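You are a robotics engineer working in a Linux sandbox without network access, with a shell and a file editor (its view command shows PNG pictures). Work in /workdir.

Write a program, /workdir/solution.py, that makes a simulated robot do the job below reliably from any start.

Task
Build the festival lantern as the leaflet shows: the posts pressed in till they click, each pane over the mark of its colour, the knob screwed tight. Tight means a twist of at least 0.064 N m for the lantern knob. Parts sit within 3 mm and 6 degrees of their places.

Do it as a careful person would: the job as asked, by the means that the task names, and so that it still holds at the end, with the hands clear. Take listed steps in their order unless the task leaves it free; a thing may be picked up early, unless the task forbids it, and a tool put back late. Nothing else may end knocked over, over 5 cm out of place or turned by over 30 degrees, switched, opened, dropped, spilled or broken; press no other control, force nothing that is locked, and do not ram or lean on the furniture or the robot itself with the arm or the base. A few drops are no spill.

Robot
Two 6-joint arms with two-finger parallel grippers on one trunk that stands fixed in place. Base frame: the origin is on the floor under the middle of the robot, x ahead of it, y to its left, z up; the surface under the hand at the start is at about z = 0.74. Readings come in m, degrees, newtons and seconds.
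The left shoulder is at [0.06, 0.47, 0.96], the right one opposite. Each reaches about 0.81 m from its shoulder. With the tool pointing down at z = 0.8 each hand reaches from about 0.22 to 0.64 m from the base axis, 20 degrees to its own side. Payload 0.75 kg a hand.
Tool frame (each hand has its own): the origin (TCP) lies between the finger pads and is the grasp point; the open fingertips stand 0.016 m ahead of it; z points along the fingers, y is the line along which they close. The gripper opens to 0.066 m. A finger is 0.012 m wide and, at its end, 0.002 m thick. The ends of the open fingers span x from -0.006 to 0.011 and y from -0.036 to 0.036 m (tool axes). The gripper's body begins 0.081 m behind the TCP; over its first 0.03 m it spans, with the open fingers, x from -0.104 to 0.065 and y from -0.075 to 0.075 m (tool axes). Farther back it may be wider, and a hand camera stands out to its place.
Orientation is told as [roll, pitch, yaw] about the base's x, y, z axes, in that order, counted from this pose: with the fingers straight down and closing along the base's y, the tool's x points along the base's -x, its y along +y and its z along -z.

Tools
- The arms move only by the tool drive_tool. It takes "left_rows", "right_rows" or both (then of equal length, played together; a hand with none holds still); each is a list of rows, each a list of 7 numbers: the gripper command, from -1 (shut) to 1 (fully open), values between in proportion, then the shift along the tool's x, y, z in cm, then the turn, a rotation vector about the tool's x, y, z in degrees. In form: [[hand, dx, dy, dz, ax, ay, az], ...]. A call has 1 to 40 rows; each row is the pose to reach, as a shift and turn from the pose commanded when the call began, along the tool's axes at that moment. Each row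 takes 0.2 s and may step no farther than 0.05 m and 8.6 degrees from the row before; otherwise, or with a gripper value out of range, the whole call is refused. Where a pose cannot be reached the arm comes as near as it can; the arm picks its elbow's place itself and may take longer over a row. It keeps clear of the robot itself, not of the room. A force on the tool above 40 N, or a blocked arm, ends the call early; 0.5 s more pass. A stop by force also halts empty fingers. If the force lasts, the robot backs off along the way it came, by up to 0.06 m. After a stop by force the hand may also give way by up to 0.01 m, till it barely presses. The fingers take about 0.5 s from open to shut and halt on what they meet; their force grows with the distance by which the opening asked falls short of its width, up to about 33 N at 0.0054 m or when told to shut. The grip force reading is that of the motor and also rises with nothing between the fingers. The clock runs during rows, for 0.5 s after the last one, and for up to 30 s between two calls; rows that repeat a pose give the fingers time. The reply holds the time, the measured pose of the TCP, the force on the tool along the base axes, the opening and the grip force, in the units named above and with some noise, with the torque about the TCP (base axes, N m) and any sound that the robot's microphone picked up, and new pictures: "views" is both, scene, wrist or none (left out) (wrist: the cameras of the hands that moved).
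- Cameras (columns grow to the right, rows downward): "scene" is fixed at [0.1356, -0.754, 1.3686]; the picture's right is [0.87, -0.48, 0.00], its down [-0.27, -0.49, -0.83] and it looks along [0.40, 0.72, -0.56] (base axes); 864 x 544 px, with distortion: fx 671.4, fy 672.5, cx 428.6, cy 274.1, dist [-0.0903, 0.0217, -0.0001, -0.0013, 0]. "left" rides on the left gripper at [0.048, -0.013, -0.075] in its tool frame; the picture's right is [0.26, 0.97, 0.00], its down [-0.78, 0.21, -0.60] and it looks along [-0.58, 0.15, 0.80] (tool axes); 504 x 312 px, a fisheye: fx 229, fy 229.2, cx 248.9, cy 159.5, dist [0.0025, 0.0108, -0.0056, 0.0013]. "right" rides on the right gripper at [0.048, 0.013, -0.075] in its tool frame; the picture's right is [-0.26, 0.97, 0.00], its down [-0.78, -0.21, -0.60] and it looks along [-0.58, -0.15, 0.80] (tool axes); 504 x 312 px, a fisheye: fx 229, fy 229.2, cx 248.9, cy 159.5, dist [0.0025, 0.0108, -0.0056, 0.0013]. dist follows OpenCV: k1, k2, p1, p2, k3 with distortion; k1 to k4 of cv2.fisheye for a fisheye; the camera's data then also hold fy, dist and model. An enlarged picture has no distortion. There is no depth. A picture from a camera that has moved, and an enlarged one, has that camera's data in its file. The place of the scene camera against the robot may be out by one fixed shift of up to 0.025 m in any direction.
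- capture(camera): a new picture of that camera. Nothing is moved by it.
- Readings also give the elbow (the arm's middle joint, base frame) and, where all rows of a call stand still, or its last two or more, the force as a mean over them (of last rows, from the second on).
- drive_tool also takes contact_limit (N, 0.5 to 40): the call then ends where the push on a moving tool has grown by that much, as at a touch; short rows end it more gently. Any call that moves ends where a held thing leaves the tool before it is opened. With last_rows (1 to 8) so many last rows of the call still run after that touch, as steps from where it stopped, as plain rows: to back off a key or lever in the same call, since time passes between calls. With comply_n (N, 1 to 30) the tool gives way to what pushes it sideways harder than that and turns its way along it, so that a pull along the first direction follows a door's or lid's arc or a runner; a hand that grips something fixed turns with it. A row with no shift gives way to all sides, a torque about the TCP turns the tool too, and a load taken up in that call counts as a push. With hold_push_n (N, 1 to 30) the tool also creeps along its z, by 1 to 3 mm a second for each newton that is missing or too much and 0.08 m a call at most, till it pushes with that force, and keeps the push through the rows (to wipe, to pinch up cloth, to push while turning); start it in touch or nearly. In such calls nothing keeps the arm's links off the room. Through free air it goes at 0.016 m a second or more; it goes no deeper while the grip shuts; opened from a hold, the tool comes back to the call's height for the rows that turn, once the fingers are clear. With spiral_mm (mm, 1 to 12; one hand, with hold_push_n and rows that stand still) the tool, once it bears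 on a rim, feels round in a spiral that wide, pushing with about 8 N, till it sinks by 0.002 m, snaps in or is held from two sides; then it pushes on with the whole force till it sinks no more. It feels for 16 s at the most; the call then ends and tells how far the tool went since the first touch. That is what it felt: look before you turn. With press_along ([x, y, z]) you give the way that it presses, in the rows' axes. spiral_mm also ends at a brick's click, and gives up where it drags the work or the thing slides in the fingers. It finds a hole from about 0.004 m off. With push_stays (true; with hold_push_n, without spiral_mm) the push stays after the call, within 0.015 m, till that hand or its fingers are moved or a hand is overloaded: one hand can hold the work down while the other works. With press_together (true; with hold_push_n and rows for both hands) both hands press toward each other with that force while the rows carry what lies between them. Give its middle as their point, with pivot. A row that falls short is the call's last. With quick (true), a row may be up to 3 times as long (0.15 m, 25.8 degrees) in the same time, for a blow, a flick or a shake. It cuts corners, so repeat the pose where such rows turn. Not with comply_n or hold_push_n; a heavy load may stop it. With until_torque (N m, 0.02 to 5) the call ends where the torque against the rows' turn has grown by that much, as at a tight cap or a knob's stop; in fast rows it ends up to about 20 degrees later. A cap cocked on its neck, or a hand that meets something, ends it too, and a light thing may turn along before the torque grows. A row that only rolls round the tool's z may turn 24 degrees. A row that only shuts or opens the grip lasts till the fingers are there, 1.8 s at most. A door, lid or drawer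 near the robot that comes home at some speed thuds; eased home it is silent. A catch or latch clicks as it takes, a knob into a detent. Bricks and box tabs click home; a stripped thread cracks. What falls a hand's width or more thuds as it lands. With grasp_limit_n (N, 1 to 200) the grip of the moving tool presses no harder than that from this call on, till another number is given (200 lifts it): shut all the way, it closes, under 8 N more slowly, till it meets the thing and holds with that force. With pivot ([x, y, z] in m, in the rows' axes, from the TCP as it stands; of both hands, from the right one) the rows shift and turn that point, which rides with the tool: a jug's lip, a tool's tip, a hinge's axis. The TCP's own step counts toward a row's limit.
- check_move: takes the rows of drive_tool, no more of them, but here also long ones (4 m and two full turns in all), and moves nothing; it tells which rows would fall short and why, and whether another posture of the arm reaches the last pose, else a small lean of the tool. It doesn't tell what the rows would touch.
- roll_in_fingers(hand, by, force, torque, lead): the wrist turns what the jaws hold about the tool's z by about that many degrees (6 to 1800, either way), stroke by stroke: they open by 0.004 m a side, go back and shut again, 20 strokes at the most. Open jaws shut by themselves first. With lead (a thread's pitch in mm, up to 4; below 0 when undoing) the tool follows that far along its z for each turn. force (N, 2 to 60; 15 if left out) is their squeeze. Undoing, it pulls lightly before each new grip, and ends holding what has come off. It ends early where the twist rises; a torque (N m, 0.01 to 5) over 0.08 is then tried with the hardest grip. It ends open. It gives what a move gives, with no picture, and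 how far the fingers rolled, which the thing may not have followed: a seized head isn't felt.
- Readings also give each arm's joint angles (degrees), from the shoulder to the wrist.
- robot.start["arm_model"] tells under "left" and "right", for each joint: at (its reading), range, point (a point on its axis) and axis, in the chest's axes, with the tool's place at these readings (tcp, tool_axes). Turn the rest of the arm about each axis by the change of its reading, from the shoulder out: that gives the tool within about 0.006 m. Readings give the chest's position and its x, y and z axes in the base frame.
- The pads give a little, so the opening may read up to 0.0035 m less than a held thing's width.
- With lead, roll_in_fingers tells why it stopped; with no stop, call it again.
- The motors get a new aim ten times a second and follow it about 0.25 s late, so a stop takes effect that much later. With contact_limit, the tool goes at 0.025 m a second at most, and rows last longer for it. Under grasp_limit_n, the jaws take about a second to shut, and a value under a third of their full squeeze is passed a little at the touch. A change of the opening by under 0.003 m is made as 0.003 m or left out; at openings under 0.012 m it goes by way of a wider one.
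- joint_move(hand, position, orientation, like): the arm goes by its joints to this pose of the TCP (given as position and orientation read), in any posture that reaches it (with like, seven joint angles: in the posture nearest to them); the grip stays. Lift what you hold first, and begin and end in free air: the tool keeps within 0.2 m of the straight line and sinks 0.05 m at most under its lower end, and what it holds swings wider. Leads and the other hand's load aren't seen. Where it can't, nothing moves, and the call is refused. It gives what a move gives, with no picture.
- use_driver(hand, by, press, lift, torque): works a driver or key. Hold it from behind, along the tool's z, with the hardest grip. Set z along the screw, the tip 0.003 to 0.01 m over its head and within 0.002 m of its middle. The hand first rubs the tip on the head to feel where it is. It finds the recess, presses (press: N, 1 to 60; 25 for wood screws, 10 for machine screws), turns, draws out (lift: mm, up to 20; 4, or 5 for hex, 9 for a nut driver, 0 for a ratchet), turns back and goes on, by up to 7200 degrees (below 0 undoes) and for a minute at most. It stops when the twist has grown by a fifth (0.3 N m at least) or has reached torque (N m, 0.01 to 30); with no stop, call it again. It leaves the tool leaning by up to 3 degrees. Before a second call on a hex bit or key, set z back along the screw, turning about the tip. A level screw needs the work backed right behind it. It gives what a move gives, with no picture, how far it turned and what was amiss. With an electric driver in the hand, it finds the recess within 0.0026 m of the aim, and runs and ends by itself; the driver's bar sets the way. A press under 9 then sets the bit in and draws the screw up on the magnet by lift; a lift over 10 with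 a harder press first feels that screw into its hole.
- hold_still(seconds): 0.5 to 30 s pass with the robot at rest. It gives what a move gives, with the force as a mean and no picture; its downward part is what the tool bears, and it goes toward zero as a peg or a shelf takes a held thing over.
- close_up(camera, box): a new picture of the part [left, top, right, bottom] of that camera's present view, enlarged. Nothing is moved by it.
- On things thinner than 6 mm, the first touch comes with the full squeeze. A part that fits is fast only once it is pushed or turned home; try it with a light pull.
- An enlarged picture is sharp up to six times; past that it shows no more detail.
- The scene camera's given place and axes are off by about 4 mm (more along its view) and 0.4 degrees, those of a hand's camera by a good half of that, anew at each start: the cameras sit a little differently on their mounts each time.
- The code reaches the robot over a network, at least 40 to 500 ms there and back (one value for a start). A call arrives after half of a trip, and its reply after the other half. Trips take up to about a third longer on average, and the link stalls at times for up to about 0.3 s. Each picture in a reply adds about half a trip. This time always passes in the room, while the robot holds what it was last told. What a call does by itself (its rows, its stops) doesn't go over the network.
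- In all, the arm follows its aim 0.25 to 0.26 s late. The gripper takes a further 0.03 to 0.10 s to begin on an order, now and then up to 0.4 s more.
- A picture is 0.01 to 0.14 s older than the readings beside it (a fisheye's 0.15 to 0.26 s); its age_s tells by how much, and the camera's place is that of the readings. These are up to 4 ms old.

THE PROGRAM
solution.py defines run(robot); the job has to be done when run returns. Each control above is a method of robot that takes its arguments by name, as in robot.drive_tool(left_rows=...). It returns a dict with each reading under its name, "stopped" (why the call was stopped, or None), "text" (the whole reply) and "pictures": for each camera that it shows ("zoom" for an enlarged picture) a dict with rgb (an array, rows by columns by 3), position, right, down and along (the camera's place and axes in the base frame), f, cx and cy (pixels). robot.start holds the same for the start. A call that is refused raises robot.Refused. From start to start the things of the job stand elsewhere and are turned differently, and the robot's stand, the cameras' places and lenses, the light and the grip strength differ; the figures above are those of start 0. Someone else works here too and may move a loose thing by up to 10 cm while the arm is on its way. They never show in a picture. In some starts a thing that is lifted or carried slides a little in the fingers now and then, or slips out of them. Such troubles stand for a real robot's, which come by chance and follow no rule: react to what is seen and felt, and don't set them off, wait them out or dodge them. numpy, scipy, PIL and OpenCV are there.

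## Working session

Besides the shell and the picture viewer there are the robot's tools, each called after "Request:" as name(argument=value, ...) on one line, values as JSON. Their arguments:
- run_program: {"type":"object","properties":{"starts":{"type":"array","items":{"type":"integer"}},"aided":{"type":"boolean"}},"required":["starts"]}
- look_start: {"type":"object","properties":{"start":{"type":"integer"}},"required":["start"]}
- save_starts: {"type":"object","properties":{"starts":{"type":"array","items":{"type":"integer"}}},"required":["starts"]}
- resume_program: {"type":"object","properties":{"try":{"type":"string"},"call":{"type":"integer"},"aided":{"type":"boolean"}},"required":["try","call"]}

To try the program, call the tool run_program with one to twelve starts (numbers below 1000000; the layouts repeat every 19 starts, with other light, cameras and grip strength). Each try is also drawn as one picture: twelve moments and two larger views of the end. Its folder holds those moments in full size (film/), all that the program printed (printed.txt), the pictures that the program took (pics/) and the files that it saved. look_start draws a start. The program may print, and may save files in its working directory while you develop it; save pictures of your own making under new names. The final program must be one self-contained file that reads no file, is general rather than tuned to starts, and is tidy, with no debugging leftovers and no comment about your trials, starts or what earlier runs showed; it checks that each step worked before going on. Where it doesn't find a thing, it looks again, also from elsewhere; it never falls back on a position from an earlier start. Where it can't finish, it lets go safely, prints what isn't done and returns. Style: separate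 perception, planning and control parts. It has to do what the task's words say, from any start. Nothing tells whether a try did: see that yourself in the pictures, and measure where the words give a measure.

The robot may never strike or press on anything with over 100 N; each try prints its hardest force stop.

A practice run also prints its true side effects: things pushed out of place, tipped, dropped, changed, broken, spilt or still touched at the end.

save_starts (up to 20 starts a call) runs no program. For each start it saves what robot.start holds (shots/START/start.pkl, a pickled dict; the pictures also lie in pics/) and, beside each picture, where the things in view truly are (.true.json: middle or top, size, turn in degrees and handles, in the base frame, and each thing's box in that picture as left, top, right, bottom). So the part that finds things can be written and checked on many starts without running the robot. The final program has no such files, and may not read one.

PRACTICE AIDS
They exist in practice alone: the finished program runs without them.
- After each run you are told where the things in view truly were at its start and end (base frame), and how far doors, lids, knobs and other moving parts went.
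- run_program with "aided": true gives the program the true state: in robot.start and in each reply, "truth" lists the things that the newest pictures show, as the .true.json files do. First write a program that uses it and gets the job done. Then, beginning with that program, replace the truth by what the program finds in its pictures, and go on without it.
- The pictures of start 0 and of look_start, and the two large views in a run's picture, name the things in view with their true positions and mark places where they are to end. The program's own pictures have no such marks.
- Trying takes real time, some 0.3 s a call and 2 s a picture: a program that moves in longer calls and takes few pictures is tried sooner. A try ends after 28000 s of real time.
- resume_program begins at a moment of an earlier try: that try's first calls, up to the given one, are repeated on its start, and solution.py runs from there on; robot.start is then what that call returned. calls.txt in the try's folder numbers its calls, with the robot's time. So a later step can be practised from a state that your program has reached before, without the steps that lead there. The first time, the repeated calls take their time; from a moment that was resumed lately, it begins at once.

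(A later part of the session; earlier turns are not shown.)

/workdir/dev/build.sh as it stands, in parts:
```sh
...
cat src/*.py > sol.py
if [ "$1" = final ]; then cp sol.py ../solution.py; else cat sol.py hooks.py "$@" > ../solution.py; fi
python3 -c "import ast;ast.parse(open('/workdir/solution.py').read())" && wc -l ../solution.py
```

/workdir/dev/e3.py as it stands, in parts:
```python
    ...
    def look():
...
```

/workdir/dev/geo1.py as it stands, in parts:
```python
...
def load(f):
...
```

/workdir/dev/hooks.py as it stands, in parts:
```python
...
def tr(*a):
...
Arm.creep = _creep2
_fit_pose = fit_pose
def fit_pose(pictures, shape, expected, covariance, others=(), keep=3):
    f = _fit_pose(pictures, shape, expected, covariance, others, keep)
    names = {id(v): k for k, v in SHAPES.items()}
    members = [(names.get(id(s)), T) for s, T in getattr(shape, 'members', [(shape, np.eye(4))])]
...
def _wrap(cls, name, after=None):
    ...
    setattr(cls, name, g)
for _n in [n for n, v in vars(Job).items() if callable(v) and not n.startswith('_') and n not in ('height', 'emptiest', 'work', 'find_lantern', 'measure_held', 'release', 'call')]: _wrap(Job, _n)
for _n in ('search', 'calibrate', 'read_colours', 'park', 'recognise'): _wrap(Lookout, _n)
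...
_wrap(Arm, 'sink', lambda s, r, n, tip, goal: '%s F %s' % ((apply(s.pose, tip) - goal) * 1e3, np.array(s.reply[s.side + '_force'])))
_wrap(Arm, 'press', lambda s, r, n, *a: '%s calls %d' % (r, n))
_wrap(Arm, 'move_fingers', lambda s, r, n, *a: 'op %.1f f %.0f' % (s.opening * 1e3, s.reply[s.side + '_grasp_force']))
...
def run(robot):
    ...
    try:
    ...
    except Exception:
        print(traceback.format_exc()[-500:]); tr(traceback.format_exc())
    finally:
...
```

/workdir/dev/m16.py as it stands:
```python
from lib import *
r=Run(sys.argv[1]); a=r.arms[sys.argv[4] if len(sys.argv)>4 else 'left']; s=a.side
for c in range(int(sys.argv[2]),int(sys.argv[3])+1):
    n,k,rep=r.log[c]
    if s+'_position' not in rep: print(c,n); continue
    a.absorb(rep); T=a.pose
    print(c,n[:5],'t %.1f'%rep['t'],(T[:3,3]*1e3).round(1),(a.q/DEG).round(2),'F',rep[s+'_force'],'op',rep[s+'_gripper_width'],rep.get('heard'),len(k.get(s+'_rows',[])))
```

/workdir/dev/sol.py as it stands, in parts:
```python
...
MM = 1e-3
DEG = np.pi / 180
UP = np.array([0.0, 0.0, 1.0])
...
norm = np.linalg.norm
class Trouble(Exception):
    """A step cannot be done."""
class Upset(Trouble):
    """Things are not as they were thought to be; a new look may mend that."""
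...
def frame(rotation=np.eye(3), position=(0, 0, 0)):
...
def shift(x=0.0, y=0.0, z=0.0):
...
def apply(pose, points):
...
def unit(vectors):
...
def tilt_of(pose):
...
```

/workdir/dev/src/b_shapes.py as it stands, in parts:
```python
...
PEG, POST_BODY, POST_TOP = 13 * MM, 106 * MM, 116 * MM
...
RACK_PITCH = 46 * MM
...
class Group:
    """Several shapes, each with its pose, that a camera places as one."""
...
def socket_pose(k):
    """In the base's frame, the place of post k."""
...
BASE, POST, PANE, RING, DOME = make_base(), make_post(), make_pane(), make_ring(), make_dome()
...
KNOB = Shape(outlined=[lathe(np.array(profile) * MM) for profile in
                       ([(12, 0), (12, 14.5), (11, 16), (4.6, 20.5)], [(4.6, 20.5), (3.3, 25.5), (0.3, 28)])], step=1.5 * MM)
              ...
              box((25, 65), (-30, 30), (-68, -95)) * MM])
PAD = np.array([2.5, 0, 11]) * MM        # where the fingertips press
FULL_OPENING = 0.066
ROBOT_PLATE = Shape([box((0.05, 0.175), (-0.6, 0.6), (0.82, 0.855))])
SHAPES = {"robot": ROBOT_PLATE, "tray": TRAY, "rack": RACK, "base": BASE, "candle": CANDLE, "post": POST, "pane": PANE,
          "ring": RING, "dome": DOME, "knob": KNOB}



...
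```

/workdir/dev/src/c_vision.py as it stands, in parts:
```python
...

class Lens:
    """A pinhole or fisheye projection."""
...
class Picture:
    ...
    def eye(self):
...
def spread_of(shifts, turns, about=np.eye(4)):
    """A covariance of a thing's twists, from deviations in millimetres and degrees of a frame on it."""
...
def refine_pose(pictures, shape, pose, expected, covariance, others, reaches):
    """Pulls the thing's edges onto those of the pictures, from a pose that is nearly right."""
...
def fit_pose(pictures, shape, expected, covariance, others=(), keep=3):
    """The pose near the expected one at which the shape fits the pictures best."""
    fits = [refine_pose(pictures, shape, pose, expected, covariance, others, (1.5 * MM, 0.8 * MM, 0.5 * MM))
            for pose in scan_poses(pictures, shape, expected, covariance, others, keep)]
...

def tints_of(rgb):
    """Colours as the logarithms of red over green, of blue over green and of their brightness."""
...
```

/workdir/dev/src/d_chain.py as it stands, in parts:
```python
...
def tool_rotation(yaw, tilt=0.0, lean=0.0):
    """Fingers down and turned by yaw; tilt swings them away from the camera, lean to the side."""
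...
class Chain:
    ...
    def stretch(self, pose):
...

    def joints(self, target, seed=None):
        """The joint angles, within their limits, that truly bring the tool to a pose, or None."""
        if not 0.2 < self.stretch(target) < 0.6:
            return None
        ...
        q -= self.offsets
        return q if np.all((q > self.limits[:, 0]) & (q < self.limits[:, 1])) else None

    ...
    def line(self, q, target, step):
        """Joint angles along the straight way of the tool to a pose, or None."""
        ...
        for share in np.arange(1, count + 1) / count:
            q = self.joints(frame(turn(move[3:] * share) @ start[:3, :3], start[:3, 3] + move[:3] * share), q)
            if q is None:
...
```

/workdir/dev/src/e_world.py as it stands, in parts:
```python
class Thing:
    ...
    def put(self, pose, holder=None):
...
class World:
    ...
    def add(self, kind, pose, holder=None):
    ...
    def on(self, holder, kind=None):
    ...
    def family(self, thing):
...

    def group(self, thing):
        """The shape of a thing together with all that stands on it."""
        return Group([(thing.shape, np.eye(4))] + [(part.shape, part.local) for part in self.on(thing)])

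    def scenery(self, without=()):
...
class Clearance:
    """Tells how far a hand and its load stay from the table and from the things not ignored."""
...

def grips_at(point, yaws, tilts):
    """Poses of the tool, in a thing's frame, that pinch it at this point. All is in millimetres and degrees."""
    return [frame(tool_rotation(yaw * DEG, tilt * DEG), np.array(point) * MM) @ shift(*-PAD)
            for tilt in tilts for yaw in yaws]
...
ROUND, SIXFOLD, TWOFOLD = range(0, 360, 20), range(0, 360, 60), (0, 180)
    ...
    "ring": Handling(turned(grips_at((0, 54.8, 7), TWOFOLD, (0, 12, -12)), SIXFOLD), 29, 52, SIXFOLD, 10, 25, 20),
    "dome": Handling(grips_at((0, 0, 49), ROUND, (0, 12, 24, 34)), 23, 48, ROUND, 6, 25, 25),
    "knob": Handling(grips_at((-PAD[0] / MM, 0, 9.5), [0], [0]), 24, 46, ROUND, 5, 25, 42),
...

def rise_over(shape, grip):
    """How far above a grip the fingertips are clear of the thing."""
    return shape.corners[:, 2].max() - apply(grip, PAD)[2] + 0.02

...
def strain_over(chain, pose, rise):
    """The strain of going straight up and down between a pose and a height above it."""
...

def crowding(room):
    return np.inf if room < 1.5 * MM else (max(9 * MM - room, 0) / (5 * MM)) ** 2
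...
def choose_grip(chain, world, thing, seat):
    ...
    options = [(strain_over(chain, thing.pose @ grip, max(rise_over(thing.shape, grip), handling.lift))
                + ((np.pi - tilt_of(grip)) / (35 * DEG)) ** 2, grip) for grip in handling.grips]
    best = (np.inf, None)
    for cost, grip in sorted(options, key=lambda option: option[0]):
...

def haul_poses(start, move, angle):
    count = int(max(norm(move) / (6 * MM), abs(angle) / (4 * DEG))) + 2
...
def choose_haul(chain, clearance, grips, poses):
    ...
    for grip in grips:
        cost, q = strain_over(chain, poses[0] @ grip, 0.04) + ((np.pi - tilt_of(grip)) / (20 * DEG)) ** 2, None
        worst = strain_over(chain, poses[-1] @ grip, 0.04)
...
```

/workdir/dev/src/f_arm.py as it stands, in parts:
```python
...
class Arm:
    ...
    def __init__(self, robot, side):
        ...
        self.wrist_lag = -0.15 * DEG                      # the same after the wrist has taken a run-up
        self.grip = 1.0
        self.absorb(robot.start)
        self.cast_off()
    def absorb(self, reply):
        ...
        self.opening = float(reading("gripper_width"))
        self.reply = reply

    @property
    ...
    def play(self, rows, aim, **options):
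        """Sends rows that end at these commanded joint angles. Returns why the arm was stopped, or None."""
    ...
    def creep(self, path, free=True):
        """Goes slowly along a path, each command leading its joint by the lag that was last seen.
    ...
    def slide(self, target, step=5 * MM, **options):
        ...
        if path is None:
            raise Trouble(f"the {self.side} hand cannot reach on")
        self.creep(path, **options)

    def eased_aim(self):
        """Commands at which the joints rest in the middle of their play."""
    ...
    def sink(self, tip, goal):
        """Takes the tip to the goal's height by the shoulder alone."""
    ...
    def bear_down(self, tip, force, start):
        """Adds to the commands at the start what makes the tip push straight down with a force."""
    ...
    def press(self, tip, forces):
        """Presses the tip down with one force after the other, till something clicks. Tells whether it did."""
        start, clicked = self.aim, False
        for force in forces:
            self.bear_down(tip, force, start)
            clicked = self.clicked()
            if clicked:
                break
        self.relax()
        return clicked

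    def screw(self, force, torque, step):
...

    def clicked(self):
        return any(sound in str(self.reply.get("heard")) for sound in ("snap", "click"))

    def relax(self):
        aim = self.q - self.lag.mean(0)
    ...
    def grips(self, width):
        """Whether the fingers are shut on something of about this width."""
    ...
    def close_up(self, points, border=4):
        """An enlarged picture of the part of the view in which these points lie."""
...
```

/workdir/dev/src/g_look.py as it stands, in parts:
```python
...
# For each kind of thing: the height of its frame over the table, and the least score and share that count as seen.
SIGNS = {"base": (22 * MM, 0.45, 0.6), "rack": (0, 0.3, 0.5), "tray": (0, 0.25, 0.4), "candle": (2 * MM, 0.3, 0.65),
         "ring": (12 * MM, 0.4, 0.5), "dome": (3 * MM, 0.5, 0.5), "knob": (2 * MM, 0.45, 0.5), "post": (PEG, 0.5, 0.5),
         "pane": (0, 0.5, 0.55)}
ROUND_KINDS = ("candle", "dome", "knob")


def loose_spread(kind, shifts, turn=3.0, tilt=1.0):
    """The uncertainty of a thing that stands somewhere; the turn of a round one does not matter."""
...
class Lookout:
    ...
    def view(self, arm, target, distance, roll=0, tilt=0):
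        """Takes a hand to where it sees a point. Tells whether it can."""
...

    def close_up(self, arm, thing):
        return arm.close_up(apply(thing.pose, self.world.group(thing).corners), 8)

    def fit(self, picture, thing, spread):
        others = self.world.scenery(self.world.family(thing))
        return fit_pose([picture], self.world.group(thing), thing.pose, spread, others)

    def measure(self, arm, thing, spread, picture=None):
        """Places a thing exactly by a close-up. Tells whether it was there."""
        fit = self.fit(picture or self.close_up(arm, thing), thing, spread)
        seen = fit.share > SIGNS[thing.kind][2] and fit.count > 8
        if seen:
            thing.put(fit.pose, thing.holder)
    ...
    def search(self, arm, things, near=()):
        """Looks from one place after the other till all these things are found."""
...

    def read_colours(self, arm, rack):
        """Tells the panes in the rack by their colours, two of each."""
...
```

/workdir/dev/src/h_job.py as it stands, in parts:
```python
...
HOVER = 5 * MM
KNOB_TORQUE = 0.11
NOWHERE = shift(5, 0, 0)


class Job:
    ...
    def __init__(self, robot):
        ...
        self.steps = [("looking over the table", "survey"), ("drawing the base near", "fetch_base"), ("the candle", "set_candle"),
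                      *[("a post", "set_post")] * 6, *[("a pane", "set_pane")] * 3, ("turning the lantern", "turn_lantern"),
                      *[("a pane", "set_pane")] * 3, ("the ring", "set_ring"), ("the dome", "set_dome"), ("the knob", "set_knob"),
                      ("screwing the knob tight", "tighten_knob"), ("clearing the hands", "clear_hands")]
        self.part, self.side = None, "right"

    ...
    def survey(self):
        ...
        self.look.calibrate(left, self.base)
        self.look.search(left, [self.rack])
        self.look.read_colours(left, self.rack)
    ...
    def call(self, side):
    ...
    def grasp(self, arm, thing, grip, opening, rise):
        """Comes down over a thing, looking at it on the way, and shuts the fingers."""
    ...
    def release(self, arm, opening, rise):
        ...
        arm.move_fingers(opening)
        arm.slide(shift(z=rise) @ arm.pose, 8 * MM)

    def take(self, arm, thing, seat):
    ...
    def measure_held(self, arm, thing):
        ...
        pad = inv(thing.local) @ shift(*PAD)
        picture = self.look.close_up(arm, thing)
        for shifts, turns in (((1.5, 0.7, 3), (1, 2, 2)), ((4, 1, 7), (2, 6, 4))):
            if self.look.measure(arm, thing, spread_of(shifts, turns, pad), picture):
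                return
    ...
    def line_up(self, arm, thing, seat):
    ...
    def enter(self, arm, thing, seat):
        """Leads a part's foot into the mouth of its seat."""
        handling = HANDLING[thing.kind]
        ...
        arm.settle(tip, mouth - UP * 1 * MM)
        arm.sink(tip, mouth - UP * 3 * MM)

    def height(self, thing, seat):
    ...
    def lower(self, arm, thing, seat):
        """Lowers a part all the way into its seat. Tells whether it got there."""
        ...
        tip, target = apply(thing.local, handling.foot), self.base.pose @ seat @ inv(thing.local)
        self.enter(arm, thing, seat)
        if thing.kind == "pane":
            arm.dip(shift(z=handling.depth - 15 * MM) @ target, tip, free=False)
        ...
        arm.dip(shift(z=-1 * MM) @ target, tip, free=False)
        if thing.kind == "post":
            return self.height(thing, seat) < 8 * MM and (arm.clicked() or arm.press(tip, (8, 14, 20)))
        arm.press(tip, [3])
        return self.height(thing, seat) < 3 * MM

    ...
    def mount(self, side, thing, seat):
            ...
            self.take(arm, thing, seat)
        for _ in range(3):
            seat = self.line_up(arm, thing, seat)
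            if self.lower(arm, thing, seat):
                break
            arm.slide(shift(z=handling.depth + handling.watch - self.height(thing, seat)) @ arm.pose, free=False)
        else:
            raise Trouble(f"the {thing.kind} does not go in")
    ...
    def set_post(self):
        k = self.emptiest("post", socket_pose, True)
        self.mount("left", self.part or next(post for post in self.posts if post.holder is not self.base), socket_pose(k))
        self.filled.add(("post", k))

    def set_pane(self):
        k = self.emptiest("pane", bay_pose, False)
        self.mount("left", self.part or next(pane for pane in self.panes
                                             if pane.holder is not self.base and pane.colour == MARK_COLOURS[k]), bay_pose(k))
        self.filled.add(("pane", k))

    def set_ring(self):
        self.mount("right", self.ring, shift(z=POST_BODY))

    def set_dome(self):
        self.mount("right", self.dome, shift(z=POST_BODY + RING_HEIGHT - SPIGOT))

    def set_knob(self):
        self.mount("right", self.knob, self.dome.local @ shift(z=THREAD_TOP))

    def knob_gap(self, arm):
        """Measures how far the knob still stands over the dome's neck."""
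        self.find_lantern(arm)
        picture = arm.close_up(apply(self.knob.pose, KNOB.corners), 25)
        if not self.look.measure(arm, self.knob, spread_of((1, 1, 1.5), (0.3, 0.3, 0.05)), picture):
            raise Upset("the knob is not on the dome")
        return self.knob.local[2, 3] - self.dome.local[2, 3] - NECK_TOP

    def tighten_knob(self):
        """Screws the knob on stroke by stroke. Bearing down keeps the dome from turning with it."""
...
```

```bash
cd /workdir && awk '/> set_dome/{f=1} f' runs/019_start110/trace.txt | grep -v "creep\|move_fing" | sed -E 's/ +/ /g' | cut -c1-140 | head -90
```

```text
 436 866 > set_dome
 436 866 > mount right dome
 436 866 > take right dome
 436 866 > grasp right dome 0.0480 0.0360
 437 871 go [ 511.1 -237.7 845.7] [26. 39. 75. 3. 69. 7.]
 438 871 fit#121 dome pic 438 share 0.89 n 150 [-1.1 1.1 0.1 0.9 -1.4 -0. ] at [ 499.5 -240.7 740.3]
 442 878 settle miss 0.89 calls 2 wl -0.20 q [26. 40. 79. 3. 62. 7.]
 443 880 sink [-0. -0.3 -0.3] F [-3.3 -0.9 1.1]
 445 884 > line_up right dome
 445 884 RAISE Upset the dome has left the fingers
 445 884 > take_stock
 448 890 go [280.8 -92.3 943.7] [59. 11. 98. 3. 62. -0.]
 449 890 fit#122 base pic 449 share 0.73 n 547 [ 0.4 0.3 0.2 0.1 -0.2 0.1] at [328.9 -8.9 759.9]
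 449 890 > search right
 450 895 go [ 409.4 -288.2 1039.2] [27. 7. 86. 3. 88. -0.]
 451 895 > recognise right dome
 451 895 fit#123 dome pic 451 share 0.86 n 147 [-0.4 3.2 -2.4 -1. 0.8 -0. ] at [ 500.6 -242.8 740.6]
 451 895 fit#124 dome pic 451 share 0.24 n 43 [ 0.4 -1.3 0.3 -0. 0. 0. ] at [ 492.4 -229.3 743.3]
 451 895 fit#125 dome pic 451 share 0.00 n 0 [0. 0. 0. 0. 0. 0.] at [342. 132. 743.]
 452 895 fit#126 dome pic 452 share 0.70 n 122 [-0.5 0.9 1. 0.5 -0.4 0. ] at [ 500.1 -241.9 741.6]
 452 895 < recognise True
 452 895 > set_dome
 452 895 > mount right dome
 452 895 > take right dome
 452 895 > grasp right dome 0.0480 0.0360
 453 899 go [ 499.9 -239.4 843.5] [27. 37. 78. 3. 66. 7.]
 454 899 fit#127 dome pic 454 share 0.84 n 138 [-0.2 1.6 -1.1 0.2 0.4 -0. ] at [ 499.9 -240.3 740.5]
 457 905 settle miss 0.91 calls 1 wl -0.15 q [27. 40. 79. 3. 62. 7.]
 458 907 sink [-0.7 0.2 -1.1] F [-3. -1.2 1.1]
 460 910 > line_up right dome
 461 910 fit#128 dome pic 461 share 0.81 n 91 [-0.2 0.9 -0.8 0. 1.4 -0.1] at [ 500.1 -239.3 764.9]
 462 915 go [325.6 -8.9 966.1] [59. 37. 53. 2. 89. 5.]
 463 915 fit#129 base pic 463 share 0.97 n 122 [-0.3 -0.4 0. -0.1 -0. -0.1] at [328.6 -9.3 759.9]
 464 915 fit#130 dome pic 464 share 0.80 n 92 [-0.1 -0.1 0.1 0.1 -0.1 -0.4] at [324.9 -8.8 906.3]
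 466 922 > lower right dome
 466 922 > enter right dome
 466 922 settle miss 0.38 calls 0 wl -0.15 q [59. 38. 56. 2. 86. 4.]
 467 924 sink [-0.7 -1.5 -1.8] F [-2.4 -3.8 -1.3]
 470 928 press False calls 2
 470 928 height -1.3
 470 928 < lower True
 473 933 > check_seated right dome
 474 933 fit#131 base pic 474 share 0.65 n 222 [ 0.2 -0.1 -0.1 0. -0. -0. ] at [328.7 -9.5 759.9]
 474 933 fit#132 dome pic 474 share 0.84 n 125 [-0.4 -0.5 -2. -0.5 0.1 -0. ] at [328.3 -10.2 868.9]
 474 933 CKPT the dome
 474 933 > set_knob
 474 933 > mount right knob
 474 933 > take right knob
 474 933 > grasp right knob 0.0460 0.0385
 475 940 go [ 433.3 -375.5 810.5] [ 13. 22. 113. 3. 46. -66.]
 476 940 fit#133 knob pic 476 share 0.80 n 59 [ 1.3 -0.7 -1.5 1.3 -0.9 -0. ] at [ 429.5 -376.6 741. ]
 479 945 settle miss 0.90 calls 1 wl -0.21 q [ 13. 26. 114. 5. 37. -69.]
 480 947 sink [0.9 0.8 1. ] F [-1.6 -0.2 0.8]
 482 951 > line_up right knob
 483 951 fit#134 knob pic 483 share 0.82 n 46 [-1. 1. -1.9 0.1 0.1 0.2] at [ 429.4 -375.8 767.9]
 484 956 go [ 327.9 -13.6 1006.2] [59. 39. 43. 2. 99. 5.]
 485 956 fit#135 base pic 485 share 0.71 n 205 [ 0.3 0.2 -0.2 -0. -0. -0. ] at [329. -9.3 759.7]
 485 956 fit#136 dome pic 485 share 0.53 n 60 [-0.3 -0.7 -0. 0. 0. 0. ] at [328.6 -10.3 870.7]
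 486 956 fit#137 knob pic 486 share 0.85 n 48 [-0.1 0. -0.1 -0.2 0.5 -0. ] at [326.9 -13. 982.6]
 488 964 > lower right knob
 488 964 > enter right knob
 492 969 settle miss 0.49 calls 4 wl -0.12 q [59. 37. 53. 2. 90. 5.]
 493 971 sink [0.2 0.1 0.4] F [-0.6 0. 0.8]
 496 976 press False calls 2
 496 976 height 0.1
 496 976 < lower True
 499 981 > check_seated right knob
 500 981 fit#138 base pic 500 share 0.71 n 280 [-0.7 0.3 0.2 0.1 0.2 0. ] at [328.3 -9. 759.9]
 500 981 fit#139 knob pic 500 share 0.78 n 58 [-0.1 -0.1 0.5 0.3 -0.1 -0. ] at [328.2 -10.5 931.4]
 500 981 CKPT the knob
 500 981 > tighten_knob
 500 981 > grasp right knob 0.0460 0.0385
 501 989 go [327.7 -9.9 983.8] [ 59. 38. 46. 3. 96. -155.]
 502 989 fit#140 knob pic 502 share 0.78 n 57 [ 2.6 -1.2 1.1 0.5 1.1 0. ] at [330.9 -11.7 932. ]
 506 995 settle miss 1.15 calls 2 wl -0.11 q [ 58. 38. 52. 5. 91. -156.]
 507 997 sink [-0. -0.8 0.5] F [0.4 0.4 1.8]
 511 1006 screw False force 9.0 q 165 z 949.9
 513 1012 > knob_gap right
 514 1012 fit#141 base pic 514 share 0.59 n 189 [ 0.6 -2.5 0. 0.1 0.1 0.1] at [328.9 -11.5 759.9]
 514 1012 RAISE Upset the lantern is not where it was
 514 1012 > take_stock
 516 1024 go [280.7 -92.3 957.6] [59. 11. 98. 3. 62. -0.]
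 517 1024 fit#142 base pic 517 share 0.60 n 423 [ 0.3 -0.2 0.1 0.2 -0. 0.1] at [328.6 -9.2 760.1]
 518 1024 fit#143 base pic 518 share 0.39 n 118 [-1.5 -1.1 0.1 0.8 -1.3 -1.1] at [328.5 -10.1 762.1]
 519 1030 go [ 302.9 -149.8 979.8] [ 52. 3. 103. 3. 65. -0.]
 520 1030 fit#144 base pic 520 share 0.23 n 48 [-1.1 -0.9 -1.7 1. -0.4 -0.3] at [ 277.9 -120.9 760.3]
 521 1034 go [ 282.9 -281.6 982.3] [ 39. -17. 124. 3. 64. -0.]
 522 1034 fit#145 base pic 522 share 0.18 n 51 [-1.4 -0.2 -5.5 -1. -2.3 -0.8] at [ 514.6 -453.2 756.5]
 523 1039 go [ 339.3 -68. 1004.9] [54. 19. 75. 3. 76. -0.]
 524 1039 fit#146 base pic 524 share 0.17 n 42 [-0.8 4.1 16.6 1.1 -1.4 3.1] at [302.2 4.1 778.6]
```

```bash
cd /workdir/dev && cat > m19.py <<'E'
import pickle,glob,sys,numpy as np
for run in sorted(glob.glob('/workdir/runs/%s_start*'%sys.argv[1])):
    log=pickle.load(open(run+'/log.pkl','rb'))['log']; last={}; out=[]
    for c,(n,k,rep) in enumerate(log):
        for t in rep.get('truth') or []:
            nm=t['name']
            if 'post' in nm or 'pane' in nm or 'centre' not in t: continue
            p=np.array(t['centre'])
            if sum(x['name']==nm for x in rep['truth'])>1: continue
            if nm in last and np.linalg.norm(p-last[nm][1])>.004 and abs(p[2]-last[nm][1][2])<.003 and p[2]<.8: out.append('%s %d-%d %s'%(nm[:14],last[nm][0],c,((p-last[nm][1])[:2]*1e3).round()))
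            last[nm]=(c,p)
    print(run[-3:],out)
print([t['name'] for t in log[0][2]['truth']])
E
python3 m19.py 019; python3 m16.py 019_start110 442 446 right
```

```text
100 ['lantern base 63-64 [-36. 116.]', 'lantern base 64-65 [-10.  11.]']
101 ['lantern base 56-57 [-92.  73.]', 'electric candl 78-79 [1. 5.]']
102 ['lantern base 58-59 [ 0. 51.]', 'lantern base 72-73 [-4.  5.]']
103 ['lantern base 55-56 [-105.  -66.]', 'lantern base 56-57 [-7. -3.]']
104 ['lantern base 58-59 [ 0. 22.]', 'lantern base 59-60 [3. 4.]']
105 []
106 ['lantern base 56-57 [-59.  42.]', 'electric candl 76-77 [3. 3.]', 'lantern base 124-125 [ 42. -42.]', 'electric candl 124-125 [ 43. -42.]']
107 ['lantern base 58-59 [-109.   60.]', 'lantern base 59-60 [-15.  10.]', 'lantern base 72-73 [ 8. -4.]']
108 ['lantern base 57-58 [-36.   3.]', 'lantern base 58-59 [-18.  -9.]', 'electric candl 82-83 [-4.  0.]']
109 ['lantern base 63-64 [-107.  -15.]', 'lantern base 64-65 [-6.  1.]', 'electric candl 83-84 [4. 2.]']
110 ['lantern base 60-61 [-114.  -57.]', 'lantern base 61-62 [-10.  -5.]', 'lantern base 328-329 [-2.  7.]', 'electric candl 328-329 [-2.  7.]']
111 ['lantern base 59-60 [19. 61.]']
['lantern base', 'electric candle', 'pink lantern pane', 'orange lantern pane', 'teal lantern pane', 'pink lantern pane', 'orange lantern pane', 'teal lantern pane', 'lantern crown ring', 'lantern dome', 'lantern post', 'lantern post', 'lantern post', 'lantern post', 'lantern post', 'lantern post']
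442 drive t 878.3 [ 503.7 -239.2  806.8] [26.42 39.69 79.18  3.26 61.86  7.03] F [0.0, 0.9, -0.4] op 0.0476 None 3
443 drive t 880.5 [ 502.6 -240.1  799.9] [26.4  40.5  79.12  3.2  61.71  6.95] F [-3.3, -0.9, 1.1] op 0.0476 None 7
444 drive t 881.9 [ 502.3 -240.3  799.8] [26.43 40.53 79.11  3.12 61.83  7.1 ] F [-4.4, -1.2, 3.8] op 0.0217 None 2
445 drive t 884.1 [ 502.8 -240.   823.8] [26.42 38.47 77.81  3.17 65.37  7.16] F [0.5, -0.2, -4.2] op 0.0045 None 7
446 drive t 885.5 [ 504.5 -239.   827.4] [26.43 38.05 77.84  3.17 65.06  7.15] F [3.0, 2.0, -1.7] op 0.0245 None 2
```

```bash
cd /workdir/dev
python3 - <<'E'
def sub(f,a,b,n=1):
    s=open('src/'+f).read(); assert s.count(a)>=1,(f,a); open('src/'+f,'w').write(s.replace(a,b) if n==0 else s.replace(a,b,n))
# ---- shapes
sub('b_shapes.py','PAD = np.array([2.5, 0, 11]) * MM        # where the fingertips press\n','PAD = np.array([2.5, 0, 11]) * MM        # where the fingertips press\nFINGERTIP = np.array([3, 0, 16.5]) * MM\n')
# ---- vision
sub('c_vision.py','''def tints_of(rgb):''','''def fit_slid(picture, shape, expected, covariance, others, slides):
    """Like fit_pose, for a thing that may also have slid along its own z by any of these lengths."""
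    fit = fit_pose([picture], shape, expected, covariance, others)
    fits = [(fit.share, fit)]
    for slide in slides:
        start = fit.pose @ shift(z=slide)
        other = refine_pose([picture], shape, start, start, covariance, others, REACHES)
        fits.append((other.share - 0.01 - abs(slide), other))
    return max(fits, key=lambda option: option[0])[1]


def tints_of(rgb):''')
sub('c_vision.py','others, (1.5 * MM, 0.8 * MM, 0.5 * MM))','others, REACHES)')
sub('c_vision.py','''class Lens:''','''REACHES = (1.5 * MM, 0.8 * MM, 0.5 * MM)      # how far a fit looks for each edge, round by round


class Lens:''')
# ---- chain
sub('d_chain.py','def joints(self, target, seed=None):\n        """The joint angles, within their limits, that truly bring the tool to a pose, or None."""\n        if not 0.2 < self.stretch(target) < 0.6:',
 'def joints(self, target, seed=None, slack=0.0):\n        """The joint angles, within their limits and the slack, that truly bring the tool to a pose, or None."""\n        if not 0.2 < self.stretch(target) < 0.603:')
sub('d_chain.py','(q > self.limits[:, 0]) & (q < self.limits[:, 1])','(q > self.limits[:, 0] - slack) & (q < self.limits[:, 1] + slack)')
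sub('d_chain.py','start[:3, 3] + move[:3] * share), q)','start[:3, 3] + move[:3] * share), q, 5 * DEG)')
# ---- world
sub('e_world.py','''    def group(self, thing):
        """The shape of a thing together with all that stands on it."""
        return Group([(thing.shape, np.eye(4))] + [(part.shape, part.local) for part in self.on(thing)])
''','''    def fixed_on(self, thing):
        """What stands on a thing without play."""
        return [part for part in self.on(thing) if part.kind not in ROUND_KINDS]

    def group(self, thing):
        return Group([(thing.shape, np.eye(4))] + [(part.shape, part.local) for part in self.fixed_on(thing)])
''')
sub('e_world.py','''def grips_at(point, yaws, tilts):
    """Poses of the tool, in a thing's frame, that pinch it at this point. All is in millimetres and degrees."""
    return [frame(tool_rotation(yaw * DEG, tilt * DEG), np.array(point) * MM) @ shift(*-PAD)''','''def grips_at(point, yaws, tilts, spot=PAD):
    """Poses of the tool, in a thing's frame, with a spot of the tool at a point. Takes millimetres and degrees."""
    return [frame(tool_rotation(yaw * DEG, tilt * DEG), np.array(point) * MM) @ shift(*-spot)''')
sub('e_world.py','''

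def rise_over(''','''PIN_GRIPS = grips_at((0, 0, POST_BODY / MM - 1), range(30, 390, 60), (0, 12, 22), FINGERTIP)


def rise_over(''')
sub('e_world.py','''def haul_poses(''','''def choose_touch(chain, clearance, thing, grips):
    """The easiest of these grips on a thing that stays where it is: the cost and the grip."""
    options = [(strain_over(chain, thing.pose @ grip, rise_over(thing.shape, grip)) + slant(grip, 20 * DEG), grip)
               for grip in grips]
    return min(((cost + crowding(clearance(thing.pose @ grip)), grip) for cost, grip in options if cost < np.inf),
               key=lambda option: option[0], default=(np.inf, None))


def haul_poses(''')
sub('e_world.py','''def crowding(room):''','''def slant(grip, scale):
    return ((np.pi - tilt_of(grip)) / scale) ** 2


def crowding(room):''')
sub('e_world.py','''
                + ((np.pi - tilt_of(grip)) / (35 * DEG)) ** 2, grip)''','''
                + slant(grip, 35 * DEG), grip)''')
sub('e_world.py','((np.pi - tilt_of(grip)) / (20 * DEG)) ** 2, None','slant(grip, 20 * DEG), None')
sub('e_world.py','grips_at((0, 0, 49), ROUND','grips_at((0, 0, 48), ROUND')
sub('g_look.py','ROUND_KINDS = ("candle", "dome", "knob")\n','')
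sub('b_shapes.py','''          "ring": RING, "dome": DOME, "knob": KNOB}

''','''          "ring": RING, "dome": DOME, "knob": KNOB}
ROUND_KINDS = ("candle", "dome", "knob")
''')
# ---- arm
sub('f_arm.py','        self.grip = 1.0\n','        self.grip, self.clicks = 1.0, 0\n')
sub('f_arm.py','        self.reply = reply\n','        self.clicks += any(sound in str(reply.get("heard")) for sound in ("snap", "click"))\n        self.reply = reply\n')
sub('f_arm.py','''    def clicked(self):
        return any(sound in str(self.reply.get("heard")) for sound in ("snap", "click"))

''','')
sub('f_arm.py','''        """Presses the tip down with one force after the other, till something clicks. Tells whether it did."""
        start, clicked = self.aim, False
        for force in forces:
            self.bear_down(tip, force, start)
            clicked = self.clicked()
            if clicked:
                break
        self.relax()
        return clicked
''','''        """Presses the tip down with one force after the other, till something clicks."""
        start, clicks = self.eased_aim(), self.clicks
        for force in forces:
            if self.clicks == clicks:
                self.bear_down(tip, force, start)
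        self.relax()
''')
sub('f_arm.py','''            raise Trouble(f"the {self.side} hand cannot reach on")
        self.creep(path, **options)
''','''            raise Upset(f"the {self.side} hand cannot reach on")
        self.creep(path, **options)

    def rise(self, height, step=8 * MM, **options):
        """Goes straight up or, where that is out of reach, up and back toward the shoulder."""
        inward = unit((self.chain.shoulder - self.pose[:3, 3]) * [1, 1, 0])
        targets = [frame(position=(UP + inward * back) * height) @ self.pose for back in (0, 0.15, 0.3, 0.5, 0.8)]
        self.slide(next((one for one in targets if self.chain.line(self.q, one, step)), targets[0]), step, **options)
''')
# ---- look
sub('g_look.py','''        return arm.close_up(apply(thing.pose, self.world.group(thing).corners), 8)

    def fit(self, picture, thing, spread):
        others = self.world.scenery(self.world.family(thing))
        return fit_pose([picture], self.world.group(thing), thing.pose, spread, others)

    def measure(self, arm, thing, spread, picture=None):
        """Places a thing exactly by a close-up. Tells whether it was there."""
        fit = self.fit(picture or self.close_up(arm, thing), thing, spread)
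        seen = fit.share > SIGNS[thing.kind][2] and fit.count > 8
''','''        return arm.close_up(apply(thing.pose, self.world.group(thing).corners), border)

    def fit(self, picture, thing, spread, slides=()):
        others = self.world.scenery([thing, *self.world.fixed_on(thing)])
        return fit_slid(picture, self.world.group(thing), thing.pose, spread, others, slides)

    def measure(self, arm, thing, spread, picture=None, slides=()):
        """Places a thing exactly by a close-up. Tells whether it was there."""
        fit = self.fit(picture or self.close_up(arm, thing), thing, spread, slides)
        seen = fit.share > SIGNS[thing.kind][2] - 0.01 * len(self.world.on(thing, "pane")) and fit.count > 8
''')
sub('g_look.py','def close_up(self, arm, thing):','def close_up(self, arm, thing, border=8):')
sub('g_look.py','"rack": (0, 0.3, 0.5)','"rack": (0, 0.3, 0.55)')
sub('g_look.py','"base": (22 * MM, 0.45, 0.6)','"base": (22 * MM, 0.45, 0.56)')
sub('g_look.py','''    def read_colours(self''','''    def find_rack(self, arm, rack, near=()):
        """Finds the rack, and makes sure that its row is not taken for one that begins a place earlier or later."""
        self.search(arm, [rack], near)
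        self.view(arm, apply(rack.pose, (2.5 * RACK_PITCH, 0.05, 0.04)), 0.36)
        picture, pose, fits = self.close_up(arm, rack, 40), rack.pose, []
        for places in (0, -1, 1):
            rack.put(pose @ shift(x=places * RACK_PITCH))
            fits.append(self.fit(picture, rack, loose_spread("rack", 2, 1, 0.5)))
        rack.put(max(fits, key=lambda fit: fit.share).pose)

    def read_colours(self''')
# ---- job
sub('h_job.py','self.look.search(left, [self.rack])','self.look.find_rack(left, self.rack)')
sub('h_job.py','''        arm.slide(shift(z=rise) @ arm.pose, 8 * MM)
''','''        arm.rise(rise)
''')
sub('h_job.py','''        picture = self.look.close_up(arm, thing)
        for shifts, turns in (((1.5, 0.7, 3), (1, 2, 2)), ((4, 1, 7), (2, 6, 4))):
            if self.look.measure(arm, thing, spread_of(shifts, turns, pad), picture):''','''        picture = self.look.close_up(arm, thing, 14)
        for shifts, turns in (((1.5, 0.7, 2), (1, 2, 2)), ((4, 1, 6), (2, 6, 4))):
            if self.look.measure(arm, thing, spread_of(shifts, turns, pad), picture, SLIDES):''')
sub('h_job.py','NOWHERE = ','SLIDES = np.array([-15, -12, -9, -6, -3, 3, 6]) * MM           # how a part may have slid in the fingers\nMISSES = np.array([(0, 0), (0, 0), (1.5, 0), (-1.5, 0), (0, 1.5), (0, -1.5)]) * MM    # where a seat is tried\nNOWHERE = ')
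sub('h_job.py','''        """Leads a part's foot into the mouth of its seat."""''','''        """Leads a part's foot into the mouth of its seat. Tells whether it went in."""''')
sub('h_job.py','''        arm.sink(tip, mouth - UP * 3 * MM)
''','''        arm.sink(tip, mouth - UP * (5.5 if thing.kind == "post" else 3) * MM)
        return thing.kind != "post" or self.height(thing, seat) < handling.depth - 1 * MM
''')
sub('h_job.py','''        self.enter(arm, thing, seat)
        if thing.kind == "pane":''','''        if not self.enter(arm, thing, seat):
            return False
        if thing.kind == "pane":''')
sub('h_job.py','''        if thing.kind == "post":
            return self.height(thing, seat) < 8 * MM and (arm.clicked() or arm.press(tip, (8, 14, 20)))
        arm.press(tip, [3])
''','''        if thing.kind == "post" and self.height(thing, seat) > 8 * MM:
            return False
        arm.press(tip, [10 if thing.kind == "post" else 3])
''')
sub('h_job.py','''        for _ in range(3):
            seat = self.line_up(arm, thing, seat)
            if self.lower(arm, thing, seat):
                break
            arm.slide(shift(z=handling.depth + handling.watch - self.height(thing, seat)) @ arm.pose, free=False)
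''','''        for miss in MISSES:
            seat = self.line_up(arm, thing, seat)
            if self.lower(arm, thing, shift(*miss) @ seat):
                break
            arm.rise(handling.depth + handling.watch - self.height(thing, seat), free=False)
''')
sub('h_job.py','''        k = self.emptiest("post", socket_pose, True)
        self.mount("left", self.part or next(post for post in self.posts if post.holder is not self.base), socket_pose(k))
        self.filled.add(("post", k))
''','''        k = self.emptiest("post", socket_pose, True)
        self.last_post, self.clicks = self.part or next(post for post in self.posts if post.holder is not self.base), self.count_clicks()
        self.mount("left", self.last_post, socket_pose(k))
        self.filled.add(("post", k))

    def count_clicks(self):
        return sum(arm.clicks for arm in self.arms.values())

    def press_post(self):
        """Presses the last post till it clicks, with the fingertips round its pin and on its shoulder."""
        post, opening = self.last_post, 13 * MM
        seat, clearance = post.local, Clearance(self.world, opening, ignore=[post])
        for _ in range(3):
            if self.count_clicks() > self.clicks:
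                return
            options = [(*choose_touch(arm.chain, clearance, post, PIN_GRIPS), arm.side) for arm in self.arms.values()]
            _, grip, side = min(options, key=lambda option: option[0] + (option[2] != self.side))
            if grip is None:
                raise Trouble("the post is out of reach")
            arm = self.call(side)
            self.grasp(arm, post, grip, opening, rise_over(POST, grip))
            if arm.grips(8 * MM):
                arm.press(FINGERTIP, PRESS_FORCES)
            self.release(arm, 30 * MM, rise_over(POST, grip) + 0.01)
            self.check_seated(arm, post, seat)
        if self.count_clicks() == self.clicks:
            raise Trouble("the post does not click")
''')
sub('h_job.py','*[("a post", "set_post")] * 6,','*[("a post", "set_post"), ("pressing a post in", "press_post")] * 6,\n                     ')
sub('h_job.py','KNOB_TORQUE = 0.11\n','KNOB_TORQUE = 0.11\nPRESS_FORCES = (13, 18, 23, 27, 31)\n')
sub('h_job.py','self.part, self.side = None, "right"','self.part, self.side, self.last_post, self.clicks = None, "right", None, 0')
s=open('hooks.py').read()
s=s.replace("print(traceback.format_exc()[-500:]); tr(traceback.format_exc())","print(traceback.format_exc()[-130:]); tr(traceback.format_exc())")
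s=s.replace("_wrap(Arm, 'press', lambda s, r, n, *a: '%s calls %d' % (r, n))","_wrap(Arm, 'press', lambda s, r, n, *a: 'clicks %s calls %d' % (s.clicks, n))\n_wrap(Arm, 'bear_down', lambda s, r, n, *a: '%.0f at %s F %s op %.1f' % (a[1], s.pose[:3, 3] * 1e3, np.array(s.reply[s.side + '_force']), s.opening * 1e3))")
s=s.replace("'release', 'call')]","'release', 'call', 'count_clicks')]")
s=s.replace('''_fit_pose = fit_pose
def fit_pose(pictures, shape, expected, covariance, others=(), keep=3):
    f = _fit_pose(pictures, shape, expected, covariance, others, keep)
''','''_fit_pose, _fit_slid, INNER = fit_pose, fit_slid, [0]
def fit_slid(picture, shape, expected, covariance, others, slides):
    INNER[0] = 1; f = _fit_slid(picture, shape, expected, covariance, others, slides); INNER[0] = 0
    return _note_fit(f, [picture], shape, expected, covariance, others)
def fit_pose(pictures, shape, expected, covariance, others=(), keep=3):
    f = _fit_pose(pictures, shape, expected, covariance, others, keep)
    return f if INNER[0] else _note_fit(f, pictures, shape, expected, covariance, others)
def _note_fit(f, pictures, shape, expected, covariance, others):
''')
open('hooks.py','w').write(s)
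E
./build.sh && sed -i 's/g=fit_pose(\[p\],POST,f\[.expected.\],f\[.cov.\],\[(SHAPES\[k\],T) for k,T in f\[.others.\] if k\])/g=fit_slid(p,POST,f["expected"],f["cov"],[(SHAPES[k],T) for k,T in f["others"] if k],SLIDES)/' m18.py && python3 m18.py
```

```text
2125 ../solution.py
102 48 [1.92 5.48 1.9  0.83 1.09]
102 53 [3.86 3.78 2.19 0.83 1.24]
102 60 [-17.1  -15.1   -9.23   0.72   1.17]
102 62 [-15.25 -15.85  -6.61   0.74   0.85]
102 63 [-29.9  -30.24 -23.33   0.5    0.81]
102 64 [-29.9  -29.06 -30.74   0.58   0.95]
105 61 [6.06 9.49 2.12 0.88 0.97]
105 62 [9.15 4.64 2.31 0.85 1.24]
105 65 [0.97 3.55 1.89 0.86 1.05]
105 67 [3.56 2.96 1.81 0.87 0.88]
108 68 [2.3  2.84 2.06 0.93 1.57]
110 50 [5.38 2.74 1.81 0.86 0.79]
110 66 [-1.57  0.68 -2.06  0.92  1.68]
100 [1.42 2.3  0.77 0.89 0.91] [[-5.22 -3.18 -0.91  0.82  0.79]
 [ 3.92  4.05  1.65  0.93  1.24]]
```

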